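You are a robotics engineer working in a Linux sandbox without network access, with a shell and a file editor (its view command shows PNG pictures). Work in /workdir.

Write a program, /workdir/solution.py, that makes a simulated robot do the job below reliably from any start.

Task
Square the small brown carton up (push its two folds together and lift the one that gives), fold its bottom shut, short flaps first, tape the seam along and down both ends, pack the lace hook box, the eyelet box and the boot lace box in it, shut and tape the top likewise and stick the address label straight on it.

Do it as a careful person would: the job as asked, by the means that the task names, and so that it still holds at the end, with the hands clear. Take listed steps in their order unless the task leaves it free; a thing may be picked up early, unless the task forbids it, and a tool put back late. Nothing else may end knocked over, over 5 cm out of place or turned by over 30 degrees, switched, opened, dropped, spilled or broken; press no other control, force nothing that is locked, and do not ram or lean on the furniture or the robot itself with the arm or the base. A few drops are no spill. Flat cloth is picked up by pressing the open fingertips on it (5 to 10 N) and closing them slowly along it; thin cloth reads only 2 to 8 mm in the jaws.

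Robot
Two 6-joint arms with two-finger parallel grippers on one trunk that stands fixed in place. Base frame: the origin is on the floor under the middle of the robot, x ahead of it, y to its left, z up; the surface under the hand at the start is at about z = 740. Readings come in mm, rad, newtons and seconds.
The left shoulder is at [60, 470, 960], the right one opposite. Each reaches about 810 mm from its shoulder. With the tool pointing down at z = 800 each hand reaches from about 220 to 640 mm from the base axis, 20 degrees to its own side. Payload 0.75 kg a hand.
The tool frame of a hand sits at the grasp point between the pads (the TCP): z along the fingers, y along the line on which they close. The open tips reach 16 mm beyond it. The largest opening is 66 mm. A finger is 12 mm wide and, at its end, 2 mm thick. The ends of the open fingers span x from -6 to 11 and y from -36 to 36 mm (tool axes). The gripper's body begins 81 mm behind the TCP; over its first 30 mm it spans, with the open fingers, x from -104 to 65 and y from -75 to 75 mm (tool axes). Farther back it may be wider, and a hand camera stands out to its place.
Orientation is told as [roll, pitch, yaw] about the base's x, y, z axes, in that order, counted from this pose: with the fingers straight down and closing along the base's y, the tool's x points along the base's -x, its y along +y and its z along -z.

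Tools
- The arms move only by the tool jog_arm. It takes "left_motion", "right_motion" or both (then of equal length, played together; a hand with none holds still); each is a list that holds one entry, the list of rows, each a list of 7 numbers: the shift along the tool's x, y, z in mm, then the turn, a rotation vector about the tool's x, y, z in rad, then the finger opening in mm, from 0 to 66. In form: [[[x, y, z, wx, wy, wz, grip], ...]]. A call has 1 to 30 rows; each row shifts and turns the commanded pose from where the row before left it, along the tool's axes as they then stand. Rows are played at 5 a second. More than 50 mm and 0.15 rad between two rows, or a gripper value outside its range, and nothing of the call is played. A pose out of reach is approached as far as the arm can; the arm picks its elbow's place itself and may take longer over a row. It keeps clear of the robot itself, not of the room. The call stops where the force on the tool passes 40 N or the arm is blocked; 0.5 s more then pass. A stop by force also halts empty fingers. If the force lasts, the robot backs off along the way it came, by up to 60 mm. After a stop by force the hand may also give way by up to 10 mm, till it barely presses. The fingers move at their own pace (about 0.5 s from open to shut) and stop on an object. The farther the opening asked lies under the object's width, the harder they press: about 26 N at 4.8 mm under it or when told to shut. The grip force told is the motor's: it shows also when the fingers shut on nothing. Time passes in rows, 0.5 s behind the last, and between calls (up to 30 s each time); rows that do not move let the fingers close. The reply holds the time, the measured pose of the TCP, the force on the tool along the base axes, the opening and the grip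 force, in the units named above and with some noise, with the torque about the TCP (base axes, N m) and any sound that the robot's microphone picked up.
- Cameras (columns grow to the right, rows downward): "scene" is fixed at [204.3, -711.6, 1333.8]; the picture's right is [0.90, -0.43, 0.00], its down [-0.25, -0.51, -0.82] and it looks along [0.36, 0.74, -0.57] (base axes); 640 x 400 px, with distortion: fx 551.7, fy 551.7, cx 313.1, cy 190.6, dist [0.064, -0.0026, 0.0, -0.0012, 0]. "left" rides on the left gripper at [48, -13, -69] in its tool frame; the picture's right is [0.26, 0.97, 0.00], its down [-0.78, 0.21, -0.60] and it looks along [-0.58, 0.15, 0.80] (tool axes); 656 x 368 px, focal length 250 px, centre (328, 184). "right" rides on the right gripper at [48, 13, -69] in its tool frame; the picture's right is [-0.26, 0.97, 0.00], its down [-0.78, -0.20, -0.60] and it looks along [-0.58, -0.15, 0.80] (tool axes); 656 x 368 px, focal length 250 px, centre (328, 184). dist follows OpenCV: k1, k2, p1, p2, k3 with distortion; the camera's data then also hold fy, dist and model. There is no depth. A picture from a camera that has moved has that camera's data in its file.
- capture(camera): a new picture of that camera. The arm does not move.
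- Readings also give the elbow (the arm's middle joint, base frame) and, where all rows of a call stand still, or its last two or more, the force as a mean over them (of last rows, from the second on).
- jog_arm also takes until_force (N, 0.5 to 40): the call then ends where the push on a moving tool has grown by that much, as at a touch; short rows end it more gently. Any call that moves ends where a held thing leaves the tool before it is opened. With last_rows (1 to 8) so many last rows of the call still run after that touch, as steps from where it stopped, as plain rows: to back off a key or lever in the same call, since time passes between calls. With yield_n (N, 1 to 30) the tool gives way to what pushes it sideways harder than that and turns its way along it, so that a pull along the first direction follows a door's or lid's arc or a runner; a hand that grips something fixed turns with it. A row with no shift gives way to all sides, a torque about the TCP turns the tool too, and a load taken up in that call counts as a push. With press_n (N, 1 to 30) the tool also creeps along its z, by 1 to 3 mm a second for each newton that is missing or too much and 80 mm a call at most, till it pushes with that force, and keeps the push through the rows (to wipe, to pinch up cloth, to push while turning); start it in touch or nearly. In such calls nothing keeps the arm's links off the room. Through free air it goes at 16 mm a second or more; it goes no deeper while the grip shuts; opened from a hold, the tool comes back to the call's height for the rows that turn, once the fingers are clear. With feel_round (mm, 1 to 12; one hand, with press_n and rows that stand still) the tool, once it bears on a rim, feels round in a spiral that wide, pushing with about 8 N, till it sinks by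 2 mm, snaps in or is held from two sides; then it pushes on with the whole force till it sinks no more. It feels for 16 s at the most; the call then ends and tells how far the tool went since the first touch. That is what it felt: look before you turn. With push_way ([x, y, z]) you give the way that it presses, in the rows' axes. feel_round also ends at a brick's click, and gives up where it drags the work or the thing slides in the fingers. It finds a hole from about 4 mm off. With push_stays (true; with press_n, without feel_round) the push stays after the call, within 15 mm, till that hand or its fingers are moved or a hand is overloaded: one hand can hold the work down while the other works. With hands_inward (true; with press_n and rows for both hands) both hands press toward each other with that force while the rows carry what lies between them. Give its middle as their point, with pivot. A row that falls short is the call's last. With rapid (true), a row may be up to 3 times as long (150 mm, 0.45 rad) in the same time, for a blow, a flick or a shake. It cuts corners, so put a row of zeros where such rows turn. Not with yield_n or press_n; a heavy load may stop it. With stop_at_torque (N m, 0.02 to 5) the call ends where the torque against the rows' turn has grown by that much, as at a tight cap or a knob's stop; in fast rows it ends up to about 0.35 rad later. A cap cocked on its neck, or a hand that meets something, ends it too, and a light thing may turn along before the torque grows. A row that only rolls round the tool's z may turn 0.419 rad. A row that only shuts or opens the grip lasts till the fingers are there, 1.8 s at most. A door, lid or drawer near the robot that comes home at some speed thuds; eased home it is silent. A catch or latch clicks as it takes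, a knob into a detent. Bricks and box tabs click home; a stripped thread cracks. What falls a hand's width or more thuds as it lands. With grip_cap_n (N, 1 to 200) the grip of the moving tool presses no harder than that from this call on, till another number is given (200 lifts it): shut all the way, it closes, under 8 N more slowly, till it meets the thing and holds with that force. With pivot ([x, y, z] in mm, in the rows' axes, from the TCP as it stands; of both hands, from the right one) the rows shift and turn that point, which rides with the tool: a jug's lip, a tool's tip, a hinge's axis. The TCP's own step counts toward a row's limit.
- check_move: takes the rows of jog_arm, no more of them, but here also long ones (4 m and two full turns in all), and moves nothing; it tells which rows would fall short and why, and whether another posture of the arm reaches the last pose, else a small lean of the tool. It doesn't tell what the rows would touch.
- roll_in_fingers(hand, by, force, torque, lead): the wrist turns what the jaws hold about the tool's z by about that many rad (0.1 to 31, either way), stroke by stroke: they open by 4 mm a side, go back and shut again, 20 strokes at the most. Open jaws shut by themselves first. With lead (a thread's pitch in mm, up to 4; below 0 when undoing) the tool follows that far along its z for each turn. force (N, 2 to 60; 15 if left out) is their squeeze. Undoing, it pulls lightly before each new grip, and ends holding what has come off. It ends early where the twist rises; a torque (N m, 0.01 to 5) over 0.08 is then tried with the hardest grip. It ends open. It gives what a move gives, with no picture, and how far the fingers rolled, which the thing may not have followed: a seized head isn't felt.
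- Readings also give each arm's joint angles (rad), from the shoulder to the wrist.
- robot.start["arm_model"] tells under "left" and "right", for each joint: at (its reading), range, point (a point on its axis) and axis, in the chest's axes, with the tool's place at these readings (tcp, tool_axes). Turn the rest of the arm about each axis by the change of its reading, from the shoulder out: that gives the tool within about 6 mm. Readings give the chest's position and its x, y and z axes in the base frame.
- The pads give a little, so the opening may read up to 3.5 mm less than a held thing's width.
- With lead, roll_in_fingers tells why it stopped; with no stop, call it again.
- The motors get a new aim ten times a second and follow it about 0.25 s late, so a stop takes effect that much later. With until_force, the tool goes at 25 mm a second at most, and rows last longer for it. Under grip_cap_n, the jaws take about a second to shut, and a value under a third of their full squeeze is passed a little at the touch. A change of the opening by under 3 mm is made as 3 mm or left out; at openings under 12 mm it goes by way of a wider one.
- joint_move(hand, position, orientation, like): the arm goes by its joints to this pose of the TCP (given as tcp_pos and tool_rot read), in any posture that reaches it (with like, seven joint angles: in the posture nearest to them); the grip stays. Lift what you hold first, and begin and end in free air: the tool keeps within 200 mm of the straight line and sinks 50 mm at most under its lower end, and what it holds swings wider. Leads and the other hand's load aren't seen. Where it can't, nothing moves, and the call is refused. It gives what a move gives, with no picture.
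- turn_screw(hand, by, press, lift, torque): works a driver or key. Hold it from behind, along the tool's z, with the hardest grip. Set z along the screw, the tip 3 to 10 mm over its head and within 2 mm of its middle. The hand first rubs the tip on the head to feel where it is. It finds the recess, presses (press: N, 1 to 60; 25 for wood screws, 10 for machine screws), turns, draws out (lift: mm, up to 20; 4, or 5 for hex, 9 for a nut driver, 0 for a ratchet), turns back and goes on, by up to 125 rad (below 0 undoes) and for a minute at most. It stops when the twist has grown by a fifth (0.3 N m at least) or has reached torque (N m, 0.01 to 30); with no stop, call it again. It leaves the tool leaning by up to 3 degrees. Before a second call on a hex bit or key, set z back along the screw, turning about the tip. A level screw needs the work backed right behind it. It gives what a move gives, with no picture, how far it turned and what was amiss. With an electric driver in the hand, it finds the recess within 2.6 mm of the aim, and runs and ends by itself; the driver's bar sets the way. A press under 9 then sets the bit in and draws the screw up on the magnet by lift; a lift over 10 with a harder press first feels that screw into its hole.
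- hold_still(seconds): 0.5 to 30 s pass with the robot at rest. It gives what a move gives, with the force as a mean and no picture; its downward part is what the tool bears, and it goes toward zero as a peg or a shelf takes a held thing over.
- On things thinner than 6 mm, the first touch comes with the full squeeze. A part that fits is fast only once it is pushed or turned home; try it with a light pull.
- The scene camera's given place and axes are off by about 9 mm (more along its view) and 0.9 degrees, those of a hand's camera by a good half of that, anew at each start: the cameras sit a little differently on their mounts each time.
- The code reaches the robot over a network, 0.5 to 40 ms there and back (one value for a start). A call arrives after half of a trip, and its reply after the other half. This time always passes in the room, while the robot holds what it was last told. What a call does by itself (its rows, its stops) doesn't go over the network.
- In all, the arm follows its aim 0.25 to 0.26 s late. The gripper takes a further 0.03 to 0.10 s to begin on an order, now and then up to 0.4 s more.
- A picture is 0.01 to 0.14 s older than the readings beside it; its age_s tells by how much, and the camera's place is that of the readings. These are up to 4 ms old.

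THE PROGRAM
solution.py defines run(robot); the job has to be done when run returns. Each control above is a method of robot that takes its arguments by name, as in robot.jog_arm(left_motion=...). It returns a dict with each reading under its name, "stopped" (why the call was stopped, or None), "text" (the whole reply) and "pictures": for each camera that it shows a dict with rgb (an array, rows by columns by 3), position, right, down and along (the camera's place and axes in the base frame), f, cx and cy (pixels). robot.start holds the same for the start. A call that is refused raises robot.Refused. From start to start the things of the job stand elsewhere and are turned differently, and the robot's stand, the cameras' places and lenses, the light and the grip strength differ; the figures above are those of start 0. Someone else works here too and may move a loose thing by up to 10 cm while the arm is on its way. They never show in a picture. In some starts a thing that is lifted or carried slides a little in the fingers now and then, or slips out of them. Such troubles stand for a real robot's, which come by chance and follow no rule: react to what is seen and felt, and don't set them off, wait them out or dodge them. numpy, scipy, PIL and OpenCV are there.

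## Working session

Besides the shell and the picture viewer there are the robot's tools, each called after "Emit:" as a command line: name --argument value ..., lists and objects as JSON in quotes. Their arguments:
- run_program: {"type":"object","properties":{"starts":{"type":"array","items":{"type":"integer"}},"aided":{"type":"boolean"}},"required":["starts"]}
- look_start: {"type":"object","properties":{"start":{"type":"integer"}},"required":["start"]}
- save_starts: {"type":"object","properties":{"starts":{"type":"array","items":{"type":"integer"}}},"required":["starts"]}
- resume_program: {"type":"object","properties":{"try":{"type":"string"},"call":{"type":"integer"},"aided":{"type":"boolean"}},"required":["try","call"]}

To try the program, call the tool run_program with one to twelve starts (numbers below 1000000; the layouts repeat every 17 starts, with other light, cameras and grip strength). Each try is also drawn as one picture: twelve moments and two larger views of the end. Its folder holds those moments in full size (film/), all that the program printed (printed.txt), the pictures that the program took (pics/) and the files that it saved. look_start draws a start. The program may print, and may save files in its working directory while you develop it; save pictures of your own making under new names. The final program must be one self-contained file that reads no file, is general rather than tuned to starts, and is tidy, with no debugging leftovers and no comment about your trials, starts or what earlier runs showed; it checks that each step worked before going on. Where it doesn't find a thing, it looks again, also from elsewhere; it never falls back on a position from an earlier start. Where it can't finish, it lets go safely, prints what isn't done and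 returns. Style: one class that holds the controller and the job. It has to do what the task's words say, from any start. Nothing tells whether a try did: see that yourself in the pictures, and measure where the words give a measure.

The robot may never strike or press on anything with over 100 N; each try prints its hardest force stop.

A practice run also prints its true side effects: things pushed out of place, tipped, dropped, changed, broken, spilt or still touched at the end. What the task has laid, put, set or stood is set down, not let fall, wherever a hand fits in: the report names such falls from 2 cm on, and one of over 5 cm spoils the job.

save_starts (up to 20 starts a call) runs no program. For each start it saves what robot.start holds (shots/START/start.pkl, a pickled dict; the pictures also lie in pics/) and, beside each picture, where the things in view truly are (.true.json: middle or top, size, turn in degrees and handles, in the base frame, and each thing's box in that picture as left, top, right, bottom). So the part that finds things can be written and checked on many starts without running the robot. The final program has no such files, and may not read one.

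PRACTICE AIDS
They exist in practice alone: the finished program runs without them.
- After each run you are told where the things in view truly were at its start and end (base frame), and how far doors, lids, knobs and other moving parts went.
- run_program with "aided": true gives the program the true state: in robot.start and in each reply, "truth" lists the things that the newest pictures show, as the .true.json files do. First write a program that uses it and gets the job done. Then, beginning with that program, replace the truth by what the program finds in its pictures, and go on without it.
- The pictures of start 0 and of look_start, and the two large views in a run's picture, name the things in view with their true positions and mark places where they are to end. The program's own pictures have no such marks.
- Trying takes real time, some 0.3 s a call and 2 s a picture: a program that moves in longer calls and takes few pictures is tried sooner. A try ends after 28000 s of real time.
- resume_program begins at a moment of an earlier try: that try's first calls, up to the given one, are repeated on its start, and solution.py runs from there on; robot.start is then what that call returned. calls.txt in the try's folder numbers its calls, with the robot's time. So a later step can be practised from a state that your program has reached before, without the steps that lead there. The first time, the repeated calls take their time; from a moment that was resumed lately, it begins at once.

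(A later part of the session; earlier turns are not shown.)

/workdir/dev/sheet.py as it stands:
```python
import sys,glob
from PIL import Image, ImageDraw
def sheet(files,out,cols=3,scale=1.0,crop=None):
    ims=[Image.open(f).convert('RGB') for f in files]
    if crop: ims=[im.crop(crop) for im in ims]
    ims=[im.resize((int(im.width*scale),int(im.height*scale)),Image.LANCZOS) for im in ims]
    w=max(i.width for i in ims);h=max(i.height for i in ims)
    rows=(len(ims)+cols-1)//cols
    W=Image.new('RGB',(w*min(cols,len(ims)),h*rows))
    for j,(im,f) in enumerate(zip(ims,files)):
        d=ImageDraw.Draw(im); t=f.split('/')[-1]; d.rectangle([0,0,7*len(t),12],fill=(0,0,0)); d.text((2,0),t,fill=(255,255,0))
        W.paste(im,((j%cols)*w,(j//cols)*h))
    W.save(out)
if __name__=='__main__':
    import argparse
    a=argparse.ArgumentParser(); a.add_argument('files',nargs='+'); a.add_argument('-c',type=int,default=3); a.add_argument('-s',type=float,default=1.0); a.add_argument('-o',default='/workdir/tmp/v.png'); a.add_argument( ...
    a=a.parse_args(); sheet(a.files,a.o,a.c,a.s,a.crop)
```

```bash
cd /workdir; ls dev runs | head -120; cat dev/ctl.py
```

```text
dev:
an1.py
an2.py
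an3.py
an4.py
an5.py
an6.py
an7.py
base0.py
base1.py
bx.py
cal.py
cal2.py
ctl.py
e1.py
e10.py
e11.py
e12.py
e13.py
e14.py
e15.py
e16.py
e17.py
e18.py
e19.py
e2.py
e20.py
e21.py
e22.py
e23.py
e24.py
e25.py
e3.py
e4.py
e5.py
e6.py
e7.py
e8.py
e9.py
end.sh
fl.py
gun.py
kin.py
kin_inc.py
known.py
last.sh
ls.sh
mk.sh
og.py
reach1.py
reach2.py
sheet.py
sq.py
st.py
t1.py

runs:
002_start15
003_start15
004_start15
005_start11
005_start5
005_start7
006_start5
007_start5
008_start5
009_start5
010_start5
011_start5
012_start5
013_start5
014_start5
015_start5
016_start5
017_start5
018_start5
019_start5
020_start5
021_start5
022_start5
023_start5
024_start5
025_start5
026_start5
027_start5
028_start5
029_start5
030_start5
031_start5
032_start5
033_start5
034_start5
035_start5
036_start5
037_start5
038_start5
039_start5
040_start5
041_start5
042_start5
043_start5
044_start5
045_start5
046_start5
047_start24
047_start5
047_start7
048_start5
049_start5
050_start5
import time,pickle,cv2
np.set_printoptions(precision=1,suppress=True,linewidth=200)
BAND=np.array([.0025,.014,.008,.006,.005,.006]); SAG=np.array([0,.009,-.001,0,.003,0])
def rv(R): return Rot.from_matrix(R).as_rotvec()
def rot(w): return Rot.from_rotvec(w).as_matrix()
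def unit(v): v=np.asarray(v,float); return v/np.linalg.norm(v)
def tool(z,y=None,x=None):
    z=unit(z)
    if y is None: y=np.cross(z,x)
    y=unit(y-np.dot(y,z)*z); return np.c_[np.cross(y,z),y,z]
Z=np.array([0,0,1.]); KP=np.array([280,240,350,55,120,14.])
def slack(h,q,lag):
    P,R,a,p=chain(h,q); S,E,W=p[0],p[2],p[3]; G=np.zeros(6)
    for pt,upto,w in (((S+E)/2,2,8),((E+W)/2,3,9),(W+R[:,2]*90-R[:,0]*15,6,9)): G[:upto]-=np.cross(a,pt-p)[:upto,2]*w/1000
    return (lag*[3.3,9+1.3*abs(G[1]),8,4.4,5,3.4]-G*[0,2.8,1.4,8,2.5,0])/1000
def torque(h,q,F,at):
    J=jac(h,q); return J.T@np.r_[F,np.cross(fk(h,q)[1]@at,F)]/1000
class C:
    def __init__(s,robot,start=None,state=None):
        s.r=robot; s.last=robot.start; s.n=0; s.pics=[]; s.log=[]; s.F={h:np.zeros(3) for h in SG}; s.at={h:np.array([3,0,17.]) for h in SG}; s.weight={h:(0,np.zeros(3)) for h in SG}; s.T={}; s.truth(robot.start)
        if state: s.__dict__.update(pickle.load(open(state,'rb'))); return
        s.off={h:np.radians(KNOWN[start][h][0]) for h in SG}; s.K=KNOWN[start]
        s.cmd={h:s.read(h) for h in SG}; s.goal={h:s.q(h) for h in SG}
        s.lag={h:np.zeros(6) for h in SG}; s.bias={h:np.zeros(6) for h in SG}; s.grip={h:66. for h in SG}
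    def save(s,name):
        pickle.dump({k:v for k,v in s.__dict__.items() if k not in('r','last','pics','log')},open(name+'.pkl','wb')); print('SAVED',name,'call',s.n)
    def truth(s,r):
        for t in r.get('truth',[]): s.T[t['name'].replace('small brown carton ','')]=t
    def call(s,name,**k):
        r=getattr(s.r,name)(**k); s.n+=1; s.truth(r)
        if 'time' in r:
            s.last=r
            if hasattr(s,'cmd'): s.log.append((s.n,name,{k:v for k,v in r.items() if k not in('pictures','truth','text')},dict(s.cmd)))
            ex=[x for x in r['text'].split('\n') if not x.startswith(('left_','right_','chest','time','right joints','left joints','stops so far','Stops so far'))]
            if ex: print('  !!',s.n,[x[:230] for x in ex])
        return r
    def read(s,h): return np.array(s.last[h+'_tcp_pos']),rpy2R(s.last[h+'_tool_rot'])
    def qread(s,h):
        q=q6(s.last[h+'_joint angles']); p,R=fk(h,q); pm,Rm=s.read(h); J=jac(h,q); w=np.r_[[1/.15]*3,[1/.0005]*3]
        return q+np.linalg.lstsq(np.vstack([J*w[:,None],np.eye(6)/.002]),np.r_[np.r_[pm-p,rv(Rm@R.T)]*w,np.zeros(6)],rcond=None)[0]
    def q(s,h): return s.qread(h)+s.off[h]
    def pose(s,h): return fk(h,s.q(h))
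    def aim(s,h): return fk(h,s.goal[h])
    def line(s,a,b,n):
        w=rv(b[1]@a[1].T); return [(a[0]+(np.asarray(b[0])-a[0])*i/n,rot(w*i/n)@a[1]) for i in range(1,n+1)]
    def solve(s,h,poses,q=None):
        q=s.goal[h] if q is None else q; out=[]
        for p,R,*_ in poses:
            n=ik(h,p,R,q)
            if n is None: raise RuntimeError(f'unreachable {h} {p} {R}')
            if np.abs(n-q).max()>0.8: raise RuntimeError(f'jump {h} {p} {q} {n}')
            out.append(n); q=n
        return out
    def playq(s,Q,grip=None,F={},**k):
        G=grip if isinstance(grip,list) else None
        if grip and not G: s.grip.update(grip)
        P={h:[s.cmd[h]] for h in Q}
        for h in Q:
            for i,q in enumerate(Q[h]):
                if h in F: s.F[h]=F[h][i]
                ff=(torque(h,q,s.F[h],s.at[h])+torque(h,q,Z*s.weight[h][0],s.weight[h][1]))/KP
                s.lag[h]=np.clip(s.lag[h]+(q-s.goal[h])/0.004,-1,1); s.goal[h]=q
                P[h].append(fk(h,q-s.off[h]+slack(h,q,s.lag[h])+s.bias[h]+ff))
        rows={h:[] for h in Q}
        for i in range(1,len(next(iter(P.values())))):
            n=int(max(max(np.linalg.norm(P[h][i][0]-P[h][i-1][0])/48,np.linalg.norm(rv(P[h][i][1]@P[h][i-1][1].T))/.145) for h in Q))+1
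            for h in Q:
                if G: s.grip[h]=G[i-1]
                for p,R in s.line(P[h][i-1],P[h][i],n):
                    p0,Ra=s.cmd[h]; rows[h].append([*map(float,Ra.T@(p-p0)),*map(float,rv(Ra.T@R)),float(s.grip[h])]); s.cmd[h]=(p,R)
        for i in range(0,len(rows[h]),30):
            r=s.call('jog_arm',**{h+'_motion':[rows[h][i:i+30]] for h in rows},**k)
            if r['stopped'] or 'out of reach' in r['text']:
                for h in (SG if 'measured one' in r['text'] else rows): s.sync(h)
                if 'until_force' not in k and not s.lenient: raise RuntimeError('STOPPED '+str(r['stopped']))
                break
        return r
    lenient=False
    def sync(s,h):
        s.cmd[h]=s.read(h); s.goal[h]=s.q(h); s.lag[h]=np.zeros(6); s.bias[h]=np.zeros(6); s.F[h]=np.zeros(3)
    def play(s,P,**k): return s.playq({h:s.solve(h,P[h]) for h in P},F={h:[np.asarray(x[2],float) for x in P[h]] for h in P if len(P[h][0])>2},**k)
    def move(s,step=25,turn=0.12,grip=None,least=1,**T):
        n=int(max(max(np.linalg.norm(np.asarray(p)-s.aim(h)[0])/step,np.linalg.norm(rv(R@s.aim(h)[1].T))/turn) for h,(p,R,*_) in T.items()))+least
        return s.play({h:[(*x,s.F[h]+((T[h][2] if len(T[h])>2 else 0)-s.F[h])*(i+1)/n) for i,x in enumerate(s.line(s.aim(h),T[h],n))] for h in T},grip=grip)
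    def swing(s,grip=None,near=None,**T):
        q={h:ik(h,*T[h],s.goal[h] if near is None else near) for h in T}
        for h in q:
            if q[h] is None: raise RuntimeError(f'unreachable {h} {T[h]}')
        return s.swingq(grip,**q)
    def swingq(s,grip=None,**q):
        W={}
        for h in q:
            a,b=s.goal[h],q[h]; W[h]=[a,b]
            if a[4]*b[4]<0:
                t0,t1=np.clip(sorted([(.3-a[4])/(b[4]-a[4]),(-.3-a[4])/(b[4]-a[4])]),0,1); f=t0/(t0+1-t1+1e-9); m=[a+(b-a)*t0,a+(b-a)*t1]
                for x in m: x[[0,1,2,3,5]]=(a+(b-a)*f)[[0,1,2,3,5]]
                W[h]=[a,*m,b]
        L={h:np.r_[0,np.cumsum(np.abs(np.diff(W[h],axis=0)/[.07,.07,.07,.12,.12,.14]).max(1))] for h in q}
        n=int(max(l[-1] for l in L.values()))+1
        return s.playq({h:[np.array([np.interp(L[h][-1]*i/n,L[h],np.array(W[h])[:,j]) for j in range(6)]) for i in range(1,n+1)] for h in q},grip=grip)
    def jump(s,h,p,R,near=None):
        q=ik(h,p,R,near)
        if q is None: raise RuntimeError(f'unreachable {h} {p} {R}')
        s.lag[h]=np.clip((q-s.goal[h])/0.004,-1,1); s.goal[h]=q; s.bias[h]=np.zeros(6); qc=q-s.off[h]+slack(h,q,s.lag[h]); s.cmd[h]=fk(h,qc)
        return s.call('joint_move',hand=h,position=[float(v) for v in s.cmd[h][0]],orientation=[float(v) for v in R2rpy(s.cmd[h][1])],like=q7(qc))
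    def anchor(s):
        for h in SG: p,R=s.aim(h); s.jump(h,p+Z*10,R,s.goal[h])
    def fingers(s,rows=4,k={},**g): return s.playq({h:[s.goal[h]]*rows for h in g},grip=g,**k)
    def settle(s,*hs,n=2,tol=1.5):
        for _ in range(n):
            todo=[h for h in hs if np.linalg.norm(s.pose(h)[0]-s.aim(h)[0])>tol or np.linalg.norm(rv(s.pose(h)[1]@s.aim(h)[1].T))>0.015]
            if not todo: break
            for h in todo:
                e=s.goal[h]-s.q(h); big=np.abs(e)>0.0015; s.bias[h]=s.bias[h]+e*big*0.8; s.lag[h]=np.where(big&(e*s.lag[h]<0.9*np.abs(e)),s.lag[h]+(np.sign(e)-s.lag[h])*0.7,s.lag[h])
            s.playq({h:[s.goal[h]] for h in todo})
    def err(s,h,tag=''):
        p,R=s.pose(h); a,A=s.aim(h)
        print(f'{tag} n{s.n} t{s.last["time"]} {h[0]} at',p,'e',p-a,np.degrees(rv(R@A.T)),'dq',np.round((s.q(h)-s.goal[h])*1000).astype(int),'F',np.array(s.last[h+'_force']),'w',s.last[h+'_width'])
    def cap(s,*cams):
        for c in cams:
            r=s.call('capture',camera=c); pic=r['pictures'][c]
            if c in SG:
                p,R=s.read(c); off,dc,dr=s.K[c]; cc=R.T@(pic['position']-p); Rc=R.T@np.c_[pic['right'],pic['down'],pic['along']]; p,R=s.pose(c)
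                cam=(p+R@(cc+dc),R@rot(np.radians(dr))@Rc,pic['f'])
            else: cam=(pic['position'],np.c_[pic['right'],pic['down'],pic['along']],pic['f'])
            s.pics.append(dict(n=s.n,name=c,rgb=pic['rgb'],cam=cam,pose={h:s.pose(h) for h in SG},T=dict(s.T)))
    def angles(s):
        print('    W',s.T.get('left wall',{}).get('now'),{k.replace(' flap','').replace(' bottom','B').replace(' top','T'):round(v['now']) for k,v in s.T.items() if 'flap' in k and abs(v['now'])>1},*(s.T['small brown carton'][k] for k in ('centre','yaw','tilt')))
    def dump(s): pickle.dump(s.pics,open('pics.pkl','wb')); pickle.dump(s.log,open('log.pkl','wb'))
def run(robot):
    box=[]
    try: job(robot,box)
    except RuntimeError as e: print('ERR',e)
    finally:
        if box: box[0].dump()
```

```bash
cd /workdir; cat dev/kin_inc.py dev/known.py dev/mk.sh; cat dev/st.py dev/fl.py dev/e25.py
```

```text
import numpy as np
from scipy.spatial.transform import Rotation as Rot
R0=np.diag([-1.,1,-1])
def rx(a): c,s=np.cos(a),np.sin(a); return np.array([[1,0,0],[0,c,-s],[0,s,c]])
def ry(a): c,s=np.cos(a),np.sin(a); return np.array([[c,0,s],[0,1,0],[-s,0,c]])
def rz(a): c,s=np.cos(a),np.sin(a); return np.array([[c,-s,0],[s,c,0],[0,0,1]])
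def rpy2R(r): return rz(r[2])@ry(r[1])@rx(r[0])@R0
def R2rpy(R): return Rot.from_matrix(R@R0).as_euler('xyz')
def deg(r,p,y): return rpy2R(np.radians([r,p,y]))
L1=np.hypot(300,60); A1=np.arctan2(60,300); L2=300.; L3=200.
LO=np.array([-3.054,-1.815,0.035,-3.054,-1.8326,-3.054]); HI=np.array([3.054,1.2217,3.1067,3.054,2.199,3.054])
SG={'right':1,'left':-1}
def shoulder(h): return np.array([60,-470.*SG[h],960])
def q6(q7): return np.array([q7[0],q7[1],q7[3],q7[4],q7[5],q7[6]])
def q7(q): return [float(v) for v in (q[0],q[1],0,q[2],q[3],q[4],q[5])]
def chain(h,q):
    s=SG[h]; S=shoulder(h); A=rz(s*q[0]); E=S+A@ry(q[1]+A1)@[0,0,L1]; F=A@ry(q[1]+q[2]); W=E+F@[0,0,L2]
    G=F@rz(s*q[3]); H=G@ry(q[4]); R=H@rz(s*q[5]); P=W+R[:,2]*L3
    axes=np.array([[0,0,s],A[:,1],A[:,1],s*F[:,2],G[:,1],s*H[:,2]]); pts=np.array([S,S,E,W,W,W])
    return P,R,axes,pts
def fk(h,q): return chain(h,q)[:2]
def jac(h,q):
    P,R,a,p=chain(h,q); return np.vstack([np.cross(a,P-p).T,a.T])
def ik(h,p,R,near=None):
    s=SG[h]; d=np.asarray(p,float)-R[:,2]*L3-shoulder(h); r=np.hypot(d[0],d[1]); D=np.hypot(r,d[2])
    c=(D*D-L1*L1-L2*L2)/(2*L1*L2)
    if abs(c)>1: return None
    e=np.arccos(c); a=np.arctan2(d[1],d[0]); up=np.arctan2(r,d[2])-np.arctan2(L2*np.sin(e),L1+L2*np.cos(e))
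    q1=up-A1; q2=e+A1; M=(rz(a)@ry(q1+q2)).T@R
    b=np.arccos(np.clip(M[2,2],-1,1)); u=np.arctan2(M[1,2],M[0,2]); v=np.arctan2(M[2,1],-M[2,0])
    wrap=lambda x:(x+np.pi)%(2*np.pi)-np.pi
    sols=[np.array([s*a,q1,q2,s*u,b,s*v]),np.array([s*a,q1,q2,wrap(s*u+np.pi),-b,wrap(s*v+np.pi)])]
    sols=[q for q in sols if (q>=LO).all() and (q<=HI).all()]
    if not sols: return None
    near=np.array([0,0,0,0,1,0.]) if near is None else near
    return min(sols,key=lambda q:np.abs(q-near)[3:].sum())
KNOWN={5:{'right':([-1.44,0.01,-0.09,2.92,0.9,-1.24],[-1.41,-0.16,-3.95],[-0.44,0.03,0]),'left':([0.75,0.09,0.01,-3.77,1.1,-3.16],[0.52,3.31,1.61],[0.06,-0.02,0])},
7:{'right':([0.3,-0.31,0.42,0.33,-2.81,2.18],[3.44,6.62,-3.8],[-0.33,0.61,0]),'left':([0.17,0.18,0.23,-1.65,-0.24,-0.53],[-1.06,-2.71,0.36],[-0.5,0.38,0])},
11:{'right':([-0.83,-0.16,0.29,1.5,1.58,-4.21],[-13.72,2.9,11.58],[-0.16,0.33,0]),'left':([0.41,-0.12,0.74,-1.67,-0.9,-1.4],[-1.4,6.99,-2.6],[0,0.8,0])}}
#!/bin/bash
cd /workdir; cat dev/kin_inc.py dev/known.py dev/ctl.py "$@" > solution.py; python3 -c "import ast;ast.parse(open('solution.py').read())"
def standpath(f,c,az):
    u0,v0=f.u,f.v; u1=-np.array([np.cos(az),np.sin(az),0]); v1=np.cross(Z,u1); dy=np.arctan2(np.cross(u0,u1)[2],u0@u1)
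    def hold(H,yaw,el,back=38):
        u=rz(yaw)@u0; v=rz(yaw)@v0; z=v*np.cos(el)-Z*np.sin(el); R=tool(z,x=u); return H-z*back-R[:,0]*2.5,R
    H0=f.P(0,145,-50); e0=np.radians(12); e1=np.radians(90); H1=f.P(0,235,-10); H2=np.array([*c,740.])+v1*72+Z*171
    A=[hold(H0+(H1-H0)*np.array([t,t,np.sin(min(1,t*1.6)*np.pi/2)]),0,e0+(e1-e0)*t) for t in np.linspace(0,1,20)[1:]]
    return hold(H0,0,e0,100),hold(H0,0,e0),A,hold(H2+Z*30,dy,e1),hold(H2,dy,e1)
def standup(s,c,az):
    f=Flat(s); pre,at,A,B,E=standpath(f,c,np.radians(az))
    s.swing(right=(pre[0]+Z*110,tool(f.v-Z,x=f.u)),grip=dict(right=40)); s.move(right=pre); s.move(right=at); s.settle('right'); s.fingers(right=0)
    s.play({'right':A}); s.cap('scene'); s.angles(); s.move(right=B,step=15,turn=.08); s.settle('right'); s.move(right=E,step=8); s.err('right')
    s.fingers(right=40); s.move(right=(E[0]+Z*90,E[1])); s.cap('scene'); s.angles()
class Up:
    # upright box from the truth; u left->right wall, v front->back wall
    def __init__(b,s,flip=False):
        t=s.T['small brown carton']; a=np.radians(t['yaw']); b.u=np.array([np.cos(a),np.sin(a),0]); b.v=np.cross(Z,b.u)*(-1 if flip else 1)
        W=np.radians(s.T['left wall']['now']); b.w=b.u*np.cos(W)+b.v*np.sin(W)
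        b.c=np.array(t['centre'])+b.v*1.75+b.w*70+Z*50
    def P(b,uu,vv,z=0): return b.c+b.u*uu+b.w*vv+Z*z
def foldpath(H,n,xside,a0,a1,r=56):
    # H hinge point, n inward; the outer fingertip's pad corner rides on the flap's outer face
    P=[];G=[]
    for a in np.radians(np.linspace(a0,a1,int(abs(a1-a0)/6)+2)):
        R=tool(-Z,x=xside); W=np.interp(np.degrees(a),[0,25,45,70],[3,5,10,26])
        d=n*np.sin(a)+Z*np.cos(a); o=-n*np.cos(a)+Z*np.sin(a)
        P.append((H+d*r+o*3.5+n*W/2-R@[2.5,0,16],R)); G.append(W)
    return P,G
def pusher(H,n,a,r,el,gap=0,up=1):
    # open fingertips (line along the hinge) on the outer face of a flap turned by a; n inward; el tool's angle below level
    a=np.radians(a); el=np.radians(el); d=n*np.sin(a)+Z*np.cos(a); o=-n*np.cos(a)+Z*np.sin(a)
    R=tool(n*np.cos(el)-Z*np.sin(el),x=up*(n*np.sin(el)+Z*np.cos(el))); k=R[:,0]@o
    return H+d*r+o*(3.5+gap)-R@[-2 if k>0 else 8,0,17],R
def reyaw(s,c,az,flip=False):
    b=Up(s,flip); u1=-np.array([np.cos(np.radians(az)),np.sin(np.radians(az)),0]); v1=np.cross(Z,u1)*(-1 if flip else 1)
    R=tool(-Z,x=b.u); p=b.P(0,72,40)-R[:,0]*2.5; R1=tool(-Z,x=u1); p1=np.array([*c,b.c[2]+40])+v1*72-R1[:,0]*2.5
    s.swing(right=(p+Z*80,R),grip=dict(right=30)); s.move(right=(p,R)); s.settle('right'); s.fingers(right=0)
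    s.move(right=(p+Z*25,R),step=10); s.move(right=(p1+Z*25,R1),step=15,turn=.08); s.settle('right'); s.move(right=(p1,R1),step=8)
    s.fingers(right=30); s.move(right=(p1+Z*80,R1)); s.cap('scene'); s.angles()
def twotips(b,uu,vv,z,el,yaw):
    d=rz(np.radians(yaw))@b.v; el=np.radians(el); R=tool(d*np.cos(el)-Z*np.sin(el),x=-d*np.sin(el)-Z*np.cos(el))
    return b.P(uu,vv,z)-R@[8,0,17],R
def flip(s,c1,az1,N=18,sg=1):
    b=Up(s); piv=b.P(0,0,-68); az0=np.arctan2(-b.u[1],-b.u[0]); az1=np.radians(az1)
    def both(f,lift,gap=0,N=N):
        az=az0+(az1-az0)*f-np.radians(12)*np.sin(f*np.pi); u=-np.array([np.cos(az),np.sin(az),0]); v=np.cross(Z,u); T=rot(v*sg*np.pi*f); up=T@Z
        h=max(-(T@(u*a+Z*z))[2] for a in(-103.5,103.5) for z in(-103,71.5)); c=np.r_[piv[:2]+(np.array(c1)-piv[:2])*f,740+h+lift]
        tau=np.radians(np.interp(f,[0,.5,1],[35,25*sg,-35])); R=tool(-v*np.cos(tau)-up*np.sin(tau),x=sg*up); k=R[:,0]@v
        el=np.radians(42); L=tool(v*np.cos(el)-Z*np.sin(el),x=-Z)
        return dict(right=(c+v*(73.5+gap)-R@[3,0,17]+v*5*abs(k),R,-v*N),left=(c-v*(73.5+gap)-L@[-2,0,17],L,v*N))
    def look(t):
        s.cap('scene'); print(t,s.n,np.array(s.last['left_force']),np.array(s.last['right_force']),*(s.pose(h)[0]-s.aim(h)[0] for h in ('left','right'))); s.angles()
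    T=both(0,0,25,0); s.swing(**{h:(p+Z*130,R) for h,(p,R,F) in T.items()},grip=dict(left=0,right=60),near=np.array([0,0,0,0,1,0])); s.move(**T); s.settle('left','right')
    s.move(**both(0,0,1,0),step=8); s.move(**both(0,0),least=4); look('squeeze'); s.move(**both(0,22),step=5); look('lift')
    for f0,f1 in ((0,.06),(.06,.12),(.12,.25),(.25,.5),(.5,.75),(.75,1)):
        T=[both(f,22) for f in np.linspace(f0,f1,int((f1-f0)*40)+2)[1:]]; s.play({h:[t[h] for t in T] for h in SG}); look(f1)
    s.move(**both(1,-1),step=4); look('down'); s.move(**both(1,-1,0,0),least=3); T=both(1,0,30,0); s.move(**T,step=10); s.move(**{h:(p+Z*150,R) for h,(p,R,F) in T.items()}); look('free')
def job(robot,box):
    s=C(robot,state='/workdir/runs/046_start5/a.pkl'); box.append(s); s.anchor()
    def both(tl,tr,z,gap=0,N=0):
        out={}
        for h,sg,t in (('left',1,tl),('right',-1,tr)):
            t=np.radians(t); n=b.v*sg; R=tool(n*np.cos(t)-Z*np.sin(t),x=sg*-Z); out[h]=(b.P(0,0,z)-n*(73.5+gap)-R@[3,0,17]-n*5*abs(R[:,0]@n),R,n*N)
        return out
    def look(t):
        s.cap('scene','left'); print(t,s.n,b.v@s.last['left_force'],b.v@s.last['right_force'],*(s.pose(h)[0]-s.aim(h)[0] for h in ('left','right')),s.T['small brown carton']['centre'],s.T['back wall']['centre'],np.degrees(s.q('left')[4]))
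    for tl,tr in ((14,14),(19,19),(25,25)):
        s.cap('scene'); b=Up(s); T=both(tl,tr,-35,25)
        if tl==14: s.swing(right=(T['right'][0]+Z*110,T['right'][1]),grip=dict(left=0,right=60)); s.swingq(left=ik('left',T['left'][0]+Z*90,T['left'][1],np.array([0,0,0,0,-1,0])))
        s.move(**T); s.settle('left','right'); s.move(**both(tl,tr,-35,1),step=8); s.move(**both(tl,tr,-35,0,15),least=4)
        s.move(**both(tl,tr,-5,0,15),step=4); s.call('hold_still',seconds=2); look(tl)
        s.move(**both(tl,tr,-35,0,15),step=5); s.move(**both(tl,tr,-35,25),step=5)
```

```bash
cd /workdir; cat dev/sq.py dev/bx.py dev/gun.py; for e in e11 e15 e17; do echo "## $e"; cat dev/$e.py; done
```

```text
class Flat:
    def __init__(f,s):
        c=s.T['small brown carton']; a=np.radians(c['yaw']); f.u=np.array([np.cos(a),np.sin(a),0]); f.v=np.cross(Z,f.u); f.o=np.array([*c['centre'][:2],740.])
    def P(f,uu,z,vv=0): return f.o+f.u*uu+f.v*vv+Z*z
    def L(f,uu,z,t=np.radians(44)): R=tool(f.u*np.sin(t)-Z*np.cos(t),x=-f.v); return f.P(uu,z)-R@[0,2.5,16],R
    def R(f,uu,z,t=np.radians(25),W=40): R=tool(-f.u*np.sin(t)-Z*np.cos(t),x=-f.v); return f.P(uu,z)-R@[0,-W/2,16],R
def squeeze(h,S,n,l,tau,depth,W=50):
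    # S: point on the squeeze axis in the middle; n outward normal; l fingertip line (= tool y); tau lean about l
    z=-n*np.cos(tau)+np.cross(l,n)*np.sin(tau); R=tool(z,y=l)
    tip=np.array([2.5,0,16]); reach=8.5*abs(R[:,0]@n)
    return S+n*(depth+reach)-R@tip,R
def show(s,*names):
    for k in names or s.T:
        t=s.T[k]; print('   ',k,{a:b for a,b in t.items() if a in('centre','yaw','tilt','now','pivot','axis','top','size')})
def gunframe(s):
    g=s.T['red tape gun']; return np.array(g['centre'],float),rz(np.radians(g['yaw']))
TT=np.radians(55); GR=tool([np.sin(TT),0,-np.cos(TT)],y=[0,1,0]); GP=np.array([-71,-17.5,-3.])
ROLLER=np.array([141.5,-50.5,0.])
def gunpose(c,G): return c+G@GP,G@GR
def atroller(p,G): return gunpose(np.asarray(p)-G@ROLLER,G)
def att(m,phi):
    # m: horizontal travel direction; phi: nose-down angle (deg)
    m=unit(m); f=np.radians(phi); gx=-m*np.cos(f)-Z*np.sin(f); gy=-m*np.sin(f)+Z*np.cos(f); return np.c_[gx,gy,np.cross(gx,gy)]
def gt(s): g=s.T['red tape gun']; print('    gun',g['centre'],g['yaw'],g['tilt'],g['size'],g.get('handles'))
def lookat(s,h,at,frm,x=(0,0,-1),up=0.25):
    z=unit(np.subtract(at,frm)); R=tool(z,x=x)@ry(0.63-up)
    for back in range(0,400,10):
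        p=np.array(frm)-back*z-R@[48,13*SG[h],-69]; q=ik(h,p,R,s.goal[h])
        if q is not None and q[2]>0.6: break
    s.swing(**{h:(p,R)})
def pickgun(s):
    for i in range(3):
        c,G=gunframe(s); p,R=gunpose(c,G); s.swing(right=(p+[-30,0,70],R),grip=dict(right=54),near=np.array([0,0,0,0,-1,0])); s.cap('right')
        if np.linalg.norm(gunframe(s)[0]-c)<3: break
    s.move(right=(p-G[:,0]*18+Z*10,R)); s.settle('right'); s.move(right=(p,R),step=10); s.settle('right'); s.err('right'); s.cap('right'); gt(s)
    s.fingers(right=0); s.err('right'); print(s.last['right_grasp_force'])
    s.move(right=(p+Z*100,R),step=15); s.err('right'); s.cap('right','scene'); gt(s)
from scipy.optimize import least_squares
def gtrue(s,G0=None):
    g=s.T['red tape gun']; c=np.array(g['centre'],float); d=np.array(g['handles'][0])-c; G0=s.pose('right')[1]@GR.T if G0 is None else G0
    def f(w):
        G=rot(w)@G0; y=np.radians(g['yaw'])
        return np.r_[(G@[-93.4,-17.5,0]-d)/.5,(np.degrees(np.arccos(G[2,2]))-g['tilt'])/.3,(G[1,0]*np.cos(y)-G[0,0]*np.sin(y))/(.005*np.hypot(G[0,0],G[1,0])+1e-3)]
    return c,rot(least_squares(f,np.zeros(3)).x)@G0
def regrasp(s):
    global GR,GP
    c,G=gtrue(s); p,R=s.pose('right'); old=GR; GR=G.T@R; GP=G.T@(p-c); s.inhand=(GR,GP); print('in hand',GP,np.degrees(rv(GR@old.T)))
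def loadgrasp(s):
    global GR,GP
    GR,GP=s.inhand
def putgun(s,c,G):
    p,R=gunpose(c,G); q=ik('right',p+Z*170,R,np.array([0,0,0,0,-1,0])); s.swingq(right=q)
    s.move(right=(p+Z*15,R)); s.settle('right'); s.move(right=(p,R),step=5); s.fingers(right=54); s.move(right=(p-G[:,0]*18+Z*10,R),step=10); s.move(right=(p+[-30,0,110],R)); s.cap('right'); gt(s)
## e11
def job(robot,box):
    s=C(robot,state='/workdir/runs/023_start5/a.pkl'); box.append(s)
    standup(s,(345,-190),92); s.save('a'); b=Up(s); print(b.c)
    def look(t): s.cap('scene'); print(t,s.last['time'],np.array(s.last['left_force']),np.array(s.last['right_force'])); s.angles()
    def both(a,r,el,gap=0): return dict(left=pusher(b.P(-100,0),b.u,a,r,el,gap),right=pusher(b.P(100,0),-b.u,a,r,el,gap))
    def arc(a0,a1):
        T=[both(a,np.interp(a,[0,60,135],[50,50,36]),np.interp(a,[0,60,135],[35,45,65])) for a in np.linspace(a0,a1,int(abs(a1-a0)/5)+2)]
        s.play({h:[t[h] for t in T] for h in SG})
    s.swing(**both(0,110,35,50),grip=dict(left=40,right=40)); s.move(**both(0,50,35,15)); s.settle('left','right')
    for a0,a1 in ((0,45),(45,90),(90,115),(115,135)): arc(a0,a1); look(a1)
    s.call('hold_still',seconds=30); arc(135,60); s.move(**both(30,130,45,30)); look('rel'); s.save('b')
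## e15
def job(robot,box):
    s=C(robot,state='/workdir/runs/031_start5/a.pkl'); box.append(s)
    b=Up(s); print(b.c)
    def look(t):
        s.cap('scene'); print(t,s.last['time'],np.array(s.last['right_force']),s.pose('right')[0]-s.aim('right')[0]); s.angles()
    R=tool(-Z,x=b.v)
    if ik('right',b.P(0,0),R) is None or abs(ik('right',b.P(0,0),R)[5])>1.6: R=tool(-Z,x=-b.v)
    R=R@ry(-0.12); print(R[:,0],R[:,2]); side=-unit(R[:,0]*[1,1,0])*20
    for sg in (1,-1):
        def at(a,r=45):
            a=np.radians(a); n=-sg*b.u; return b.P(100*sg,0,-3.5)+side+(n*np.sin(a)+Z*np.cos(a))*r+(-n*np.cos(a)+Z*np.sin(a))*3.5-R@[3,0,17],R
        def arc(a0,a1): s.play({'right':[at(a) for a in np.linspace(a0,a1,int(abs(a1-a0)/4)+2)]})
        s.swing(right=(at(50)[0]+Z*70,R),grip=dict(right=0)); s.move(right=at(50)); s.settle('right')
        for a0,a1 in ((50,100),(100,120),(120,135),(135,150)): arc(a0,a1); look(a1)
        s.call('hold_still',seconds=30); arc(150,70); s.move(right=(at(70)[0]+Z*90,R)); look('rel')
    s.save('a')
## e17
def job(robot,box):
    s=C(robot,state='/workdir/runs/033_start5/a.pkl'); box.append(s)
    b=Up(s); print(b.c)
    def look(t):
        s.cap('scene'); print(t,s.last['time'],np.array(s.last['left_force']),np.array(s.last['right_force']),*(s.pose(h)[0]-s.aim(h)[0] for h in ('left','right'))); s.angles()
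    def both(a,c,r=50,gap=0): return dict(left=pusher(b.P(35,-70),b.v,a,r,np.interp(a,[0,90],[38,40]),gap,-1),right=pusher(b.P(-10,70),-b.v,c,r-5*c/90,np.interp(c,[0,90],[45,55]),gap))
    def arc(a0,a1,c0,c1):
        n=int(max(abs(a1-a0),abs(c1-c0))/5)+2; T=[both(a,c) for a,c in zip(np.linspace(a0,a1,n),np.linspace(c0,c1,n))]
        s.play({h:[t[h] for t in T] for h in SG}); look((a1,c1))
    s.swing(**both(0,0,110,50),grip=dict(left=50,right=50)); s.move(**both(0,0,50,15)); s.settle('left','right')
    arc(0,35,0,35); arc(35,20,35,70); arc(20,15,70,100); arc(15,60,100,100); arc(60,98,100,100)
    b=Up(s); s.save('a')
    s.move(left=twotips(b,55,-14,-3,40,-30),step=8,turn=.06); look('yaw'); s.move(left=twotips(b,58,2,-3,40,-35),step=5); look('cross')
    p,R=s.aim('right'); s.move(right=(p+Z*90+b.v*40,R)); look('rel'); s.cap('right','left'); s.save('b')
```

```bash
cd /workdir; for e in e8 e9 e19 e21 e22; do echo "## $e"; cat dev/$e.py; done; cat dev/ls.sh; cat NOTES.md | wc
```

```text
## e8
def job(robot,box):
    s=C(robot,state='/workdir/runs/023_start5/a.pkl'); box.append(s)
    f=Flat(s); u,v=f.u,f.v
    def tip(p,el): 
        R=tool(v*np.cos(np.radians(el))-Z*np.sin(np.radians(el)),y=-u); return p-R@[2.5,0,16],R
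    H=f.P(20,145,-51)
    def at(a,r=50): a=np.radians(a); return H-v*r*np.cos(a)-Z*r*np.sin(a)
    def look(t): s.cap('scene'); print(t,s.last['time'],np.array(s.last['right_force'])); s.angles()
    def arc(a,b,e0,e1,r=50):
        n=int(abs(b-a)/6)+2; s.play({'right':[tip(at(x,r),e) for x,e in zip(np.linspace(a,b,n),np.linspace(e0,e1,n))]})
    s.swing(right=tip(at(-60,110),45),grip=dict(right=0)); s.move(right=tip(at(-25),45)); arc(-25,80,45,20); look('in90')
    arc(80,20,20,30); look('rel'); arc(20,80,30,20); s.call('hold_still',seconds=30); look('held'); arc(80,20,20,30); look('rel'); s.call('hold_still',seconds=20); look('later')
    arc(20,130,30,12); look('in140'); s.call('hold_still',seconds=30); arc(130,50,12,25); look('rel'); s.save('a')
## e9
def standpath(f,c,az,sg):
    u0,v0=f.u,f.v; u1=-np.array([np.cos(az),np.sin(az),0]); v1=np.cross(Z,u1); dy=np.arctan2(np.cross(u0,u1)[2],u0@u1)
    def hold(H,yaw,el,back=38):
        u=rz(yaw)@u0; v=rz(yaw)@v0; z=v*np.cos(el)-Z*np.sin(el); R=tool(z,x=sg*u); return H-z*back-R[:,0]*2.5,R
    H0=f.P(0,145,-50); c=np.array([*c,740.]); piv=c-v1*72; H1=piv+v1*-15+Z*240
    e0=np.radians(15); e1=np.radians(90)
    A=[hold(H0+(H1-H0)*np.array([t*t,t*t,np.sin(t*np.pi/2)]),dy*t*t,e0+(e1-e0)*t) for t in np.linspace(0,1,26)[1:]]
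    B=[hold(piv+v1*(144-1.15*(144-223*np.sin(a)))+Z*(223*np.cos(a)+1),dy,e1) for a in np.radians(np.linspace(4,40.2,14))]
    return hold(H0,0,e0,100),hold(H0,0,e0),A,B
def job(robot,box):
    s=C(robot,state='/workdir/runs/023_start5/a.pkl'); box.append(s)
    f=Flat(s); pre,at,A,B=standpath(f,(370,-270),np.radians(35),1)
    s.swing(right=(pre[0]+Z*110,tool(f.v-Z,x=f.u)),grip=dict(right=40)); s.move(right=pre); s.move(right=at); s.settle('right'); s.err('right'); s.fingers(right=0); s.err('right'); s.cap('scene'); s.angles()
    for P in (A[:12],A[12:],B[:7],B[7:]):
        s.play({'right':P}); s.err('right'); s.cap('scene'); s.angles()
    s.fingers(right=40); s.move(right=(B[-1][0]+Z*90,B[-1][1])); s.cap('scene'); s.angles(); show(s,'small brown carton','back wall','left wall'); s.save('a')
## e19
def job(robot,box):
    s=C(robot,state='/workdir/runs/038_start5/a.pkl'); box.append(s)
    s.cap('scene'); regrasp(s); b=Up(s); m=b.u; B=np.c_[b.u,b.v,Z]; s.at['right']=GR.T@(ROLLER-GP)
    def at(a,z,f,fu=0,fz=0): return (*atroller(b.P(a,0,3.5+z),att(m,f)),b.u*fu-Z*fz)
    def look(t):
        s.cap('scene'); c,G=gtrue(s); n=Up(s)
        print(t,s.n,'roller',B.T@(c+G@ROLLER-n.P(0,0,3.5)),'axis',np.degrees(B.T@G[:,2])[[0,2]],'phi',round(np.degrees(np.arcsin(-G[2,0]))),'e',B.T@(s.pose('right')[0]-s.aim('right')[0]),'F',B.T@s.last['right_force'],'box',B.T@(n.c-b.c),round(s.T['front bottom flap']['now']),round(s.T['back bottom flap']['now']))
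    s.move(right=at(-130,-48,80),left=(*twotips(b,58,2,-1,40,-35),-Z*15)); s.settle('right'); look('off')
    s.move(right=at(-115.5,-48,80,12),step=4); s.call('hold_still',seconds=2); look('press')
    s.move(right=at(-115.5,0,78,12),step=6); look('up'); s.save('a')
    s.play({'right':[at(-103.5-12*np.cos(t),12*np.sin(t),78-6*t,12*np.cos(t),25*np.sin(t)) for t in np.radians([20,45,70,90])]}); look('corner')
    s.move(right=at(-62,12,62,0,25),step=5); look('top'); s.save('b')
    s.move(right=at(-62,60,62),step=8); look('lift')
## e21
def job(robot,box):
    s=C(robot,state='/workdir/runs/043_start5/a.pkl'); box.append(s)
    loadgrasp(s); s.at['right']=GR.T@(ROLLER-GP); b=Up(s); m=b.u; B=np.c_[b.u,b.v,Z]
    def at(a,z,f,fu=0,fz=0): return (*atroller(b.P(a,0,3.5+z),att(m,f)),b.u*fu-Z*fz)
    def look(t):
        s.cap('scene'); c,G=gtrue(s); n=Up(s)
        print(t,s.n,'roller',B.T@(c+G@ROLLER-n.P(0,0,3.5)),'axis',np.degrees(B.T@G[:,2])[[0,2]],'phi',round(np.degrees(np.arcsin(-G[2,0]))),'e',B.T@(s.pose('right')[0]-s.aim('right')[0]),'F',B.T@s.last['right_force'],'box',B.T@(n.c-b.c),round(s.T['front bottom flap']['now']),round(s.T['back bottom flap']['now']))
    p,R=s.aim('left'); s.move(left=(p+Z*15+b.u*10,R),step=10); s.move(left=(p+Z*20+b.u*10-b.v*70,R)); s.move(left=twotips(b,40,-70,25,40,0)); look('left up')
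    s.move(left=twotips(b,0,-55,20,35,0),step=15); s.move(left=(*twotips(b,0,-55,0,35,0),-Z*10),step=6); look('side'); s.cap('left')
    s.move(right=at(20,12,55,0,20),step=8); look('top'); s.cap('left'); s.move(right=at(92,12,46,0,20),step=8); look('end'); s.cap('left'); s.save('b')
    s.move(right=at(95,12,46),least=3); s.move(right=at(122,12,42),step=6); s.move(right=at(122,-8,42),step=6); s.move(right=at(115.5,-12,42,-10),least=3); look('corner')
    s.move(right=at(115.5,-50,42,-10),step=6); look('down'); s.cap('left'); s.save('c'); print([k for k in s.T if 'flap' not in k])
## e22
def job(robot,box):
    s=C(robot,state='/workdir/runs/044_start5/c.pkl'); box.append(s)
    loadgrasp(s); b=Up(s); m=b.u; B=np.c_[b.u,b.v,Z]
    def at(a,z,f,fu=0,fz=0): return (*atroller(b.P(a,0,3.5+z),att(m,f)),b.u*fu-Z*fz)
    def look(t):
        s.cap('scene'); c,G=gtrue(s); n=Up(s)
        print(t,s.n,'roller',B.T@(c+G@ROLLER-n.P(0,0,3.5)),'axis',np.degrees(B.T@G[:,2])[[0,2]],'phi',round(np.degrees(np.arcsin(-G[2,0]))),'e',B.T@(s.pose('right')[0]-s.aim('right')[0]),'F',B.T@s.last['right_force'],'box',B.T@(n.c-b.c),round(s.T['front bottom flap']['now']),round(s.T['back bottom flap']['now']))
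    for f in (50,58,66,74): s.move(right=at(115.5,-54,f,-8),step=5); look(f)
    s.save('a'); s.move(right=at(122,-70,74),step=5); look('down'); s.move(right=at(150,-60,70),step=5); look('away'); s.move(right=at(150,40,60),step=10); look('up'); s.save('b')
#!/bin/bash
# last N pictures matching PATTERN of the newest run
cd /workdir; rm -f tmp/v.png; d=$(ls -dt runs/*|head -1); p=$1; n=$2; shift; shift; python3 dev/sheet.py $(ls $d/pics/*.png | grep -E "$p" | tail -$n) "$@"
     50    1379    7502
```

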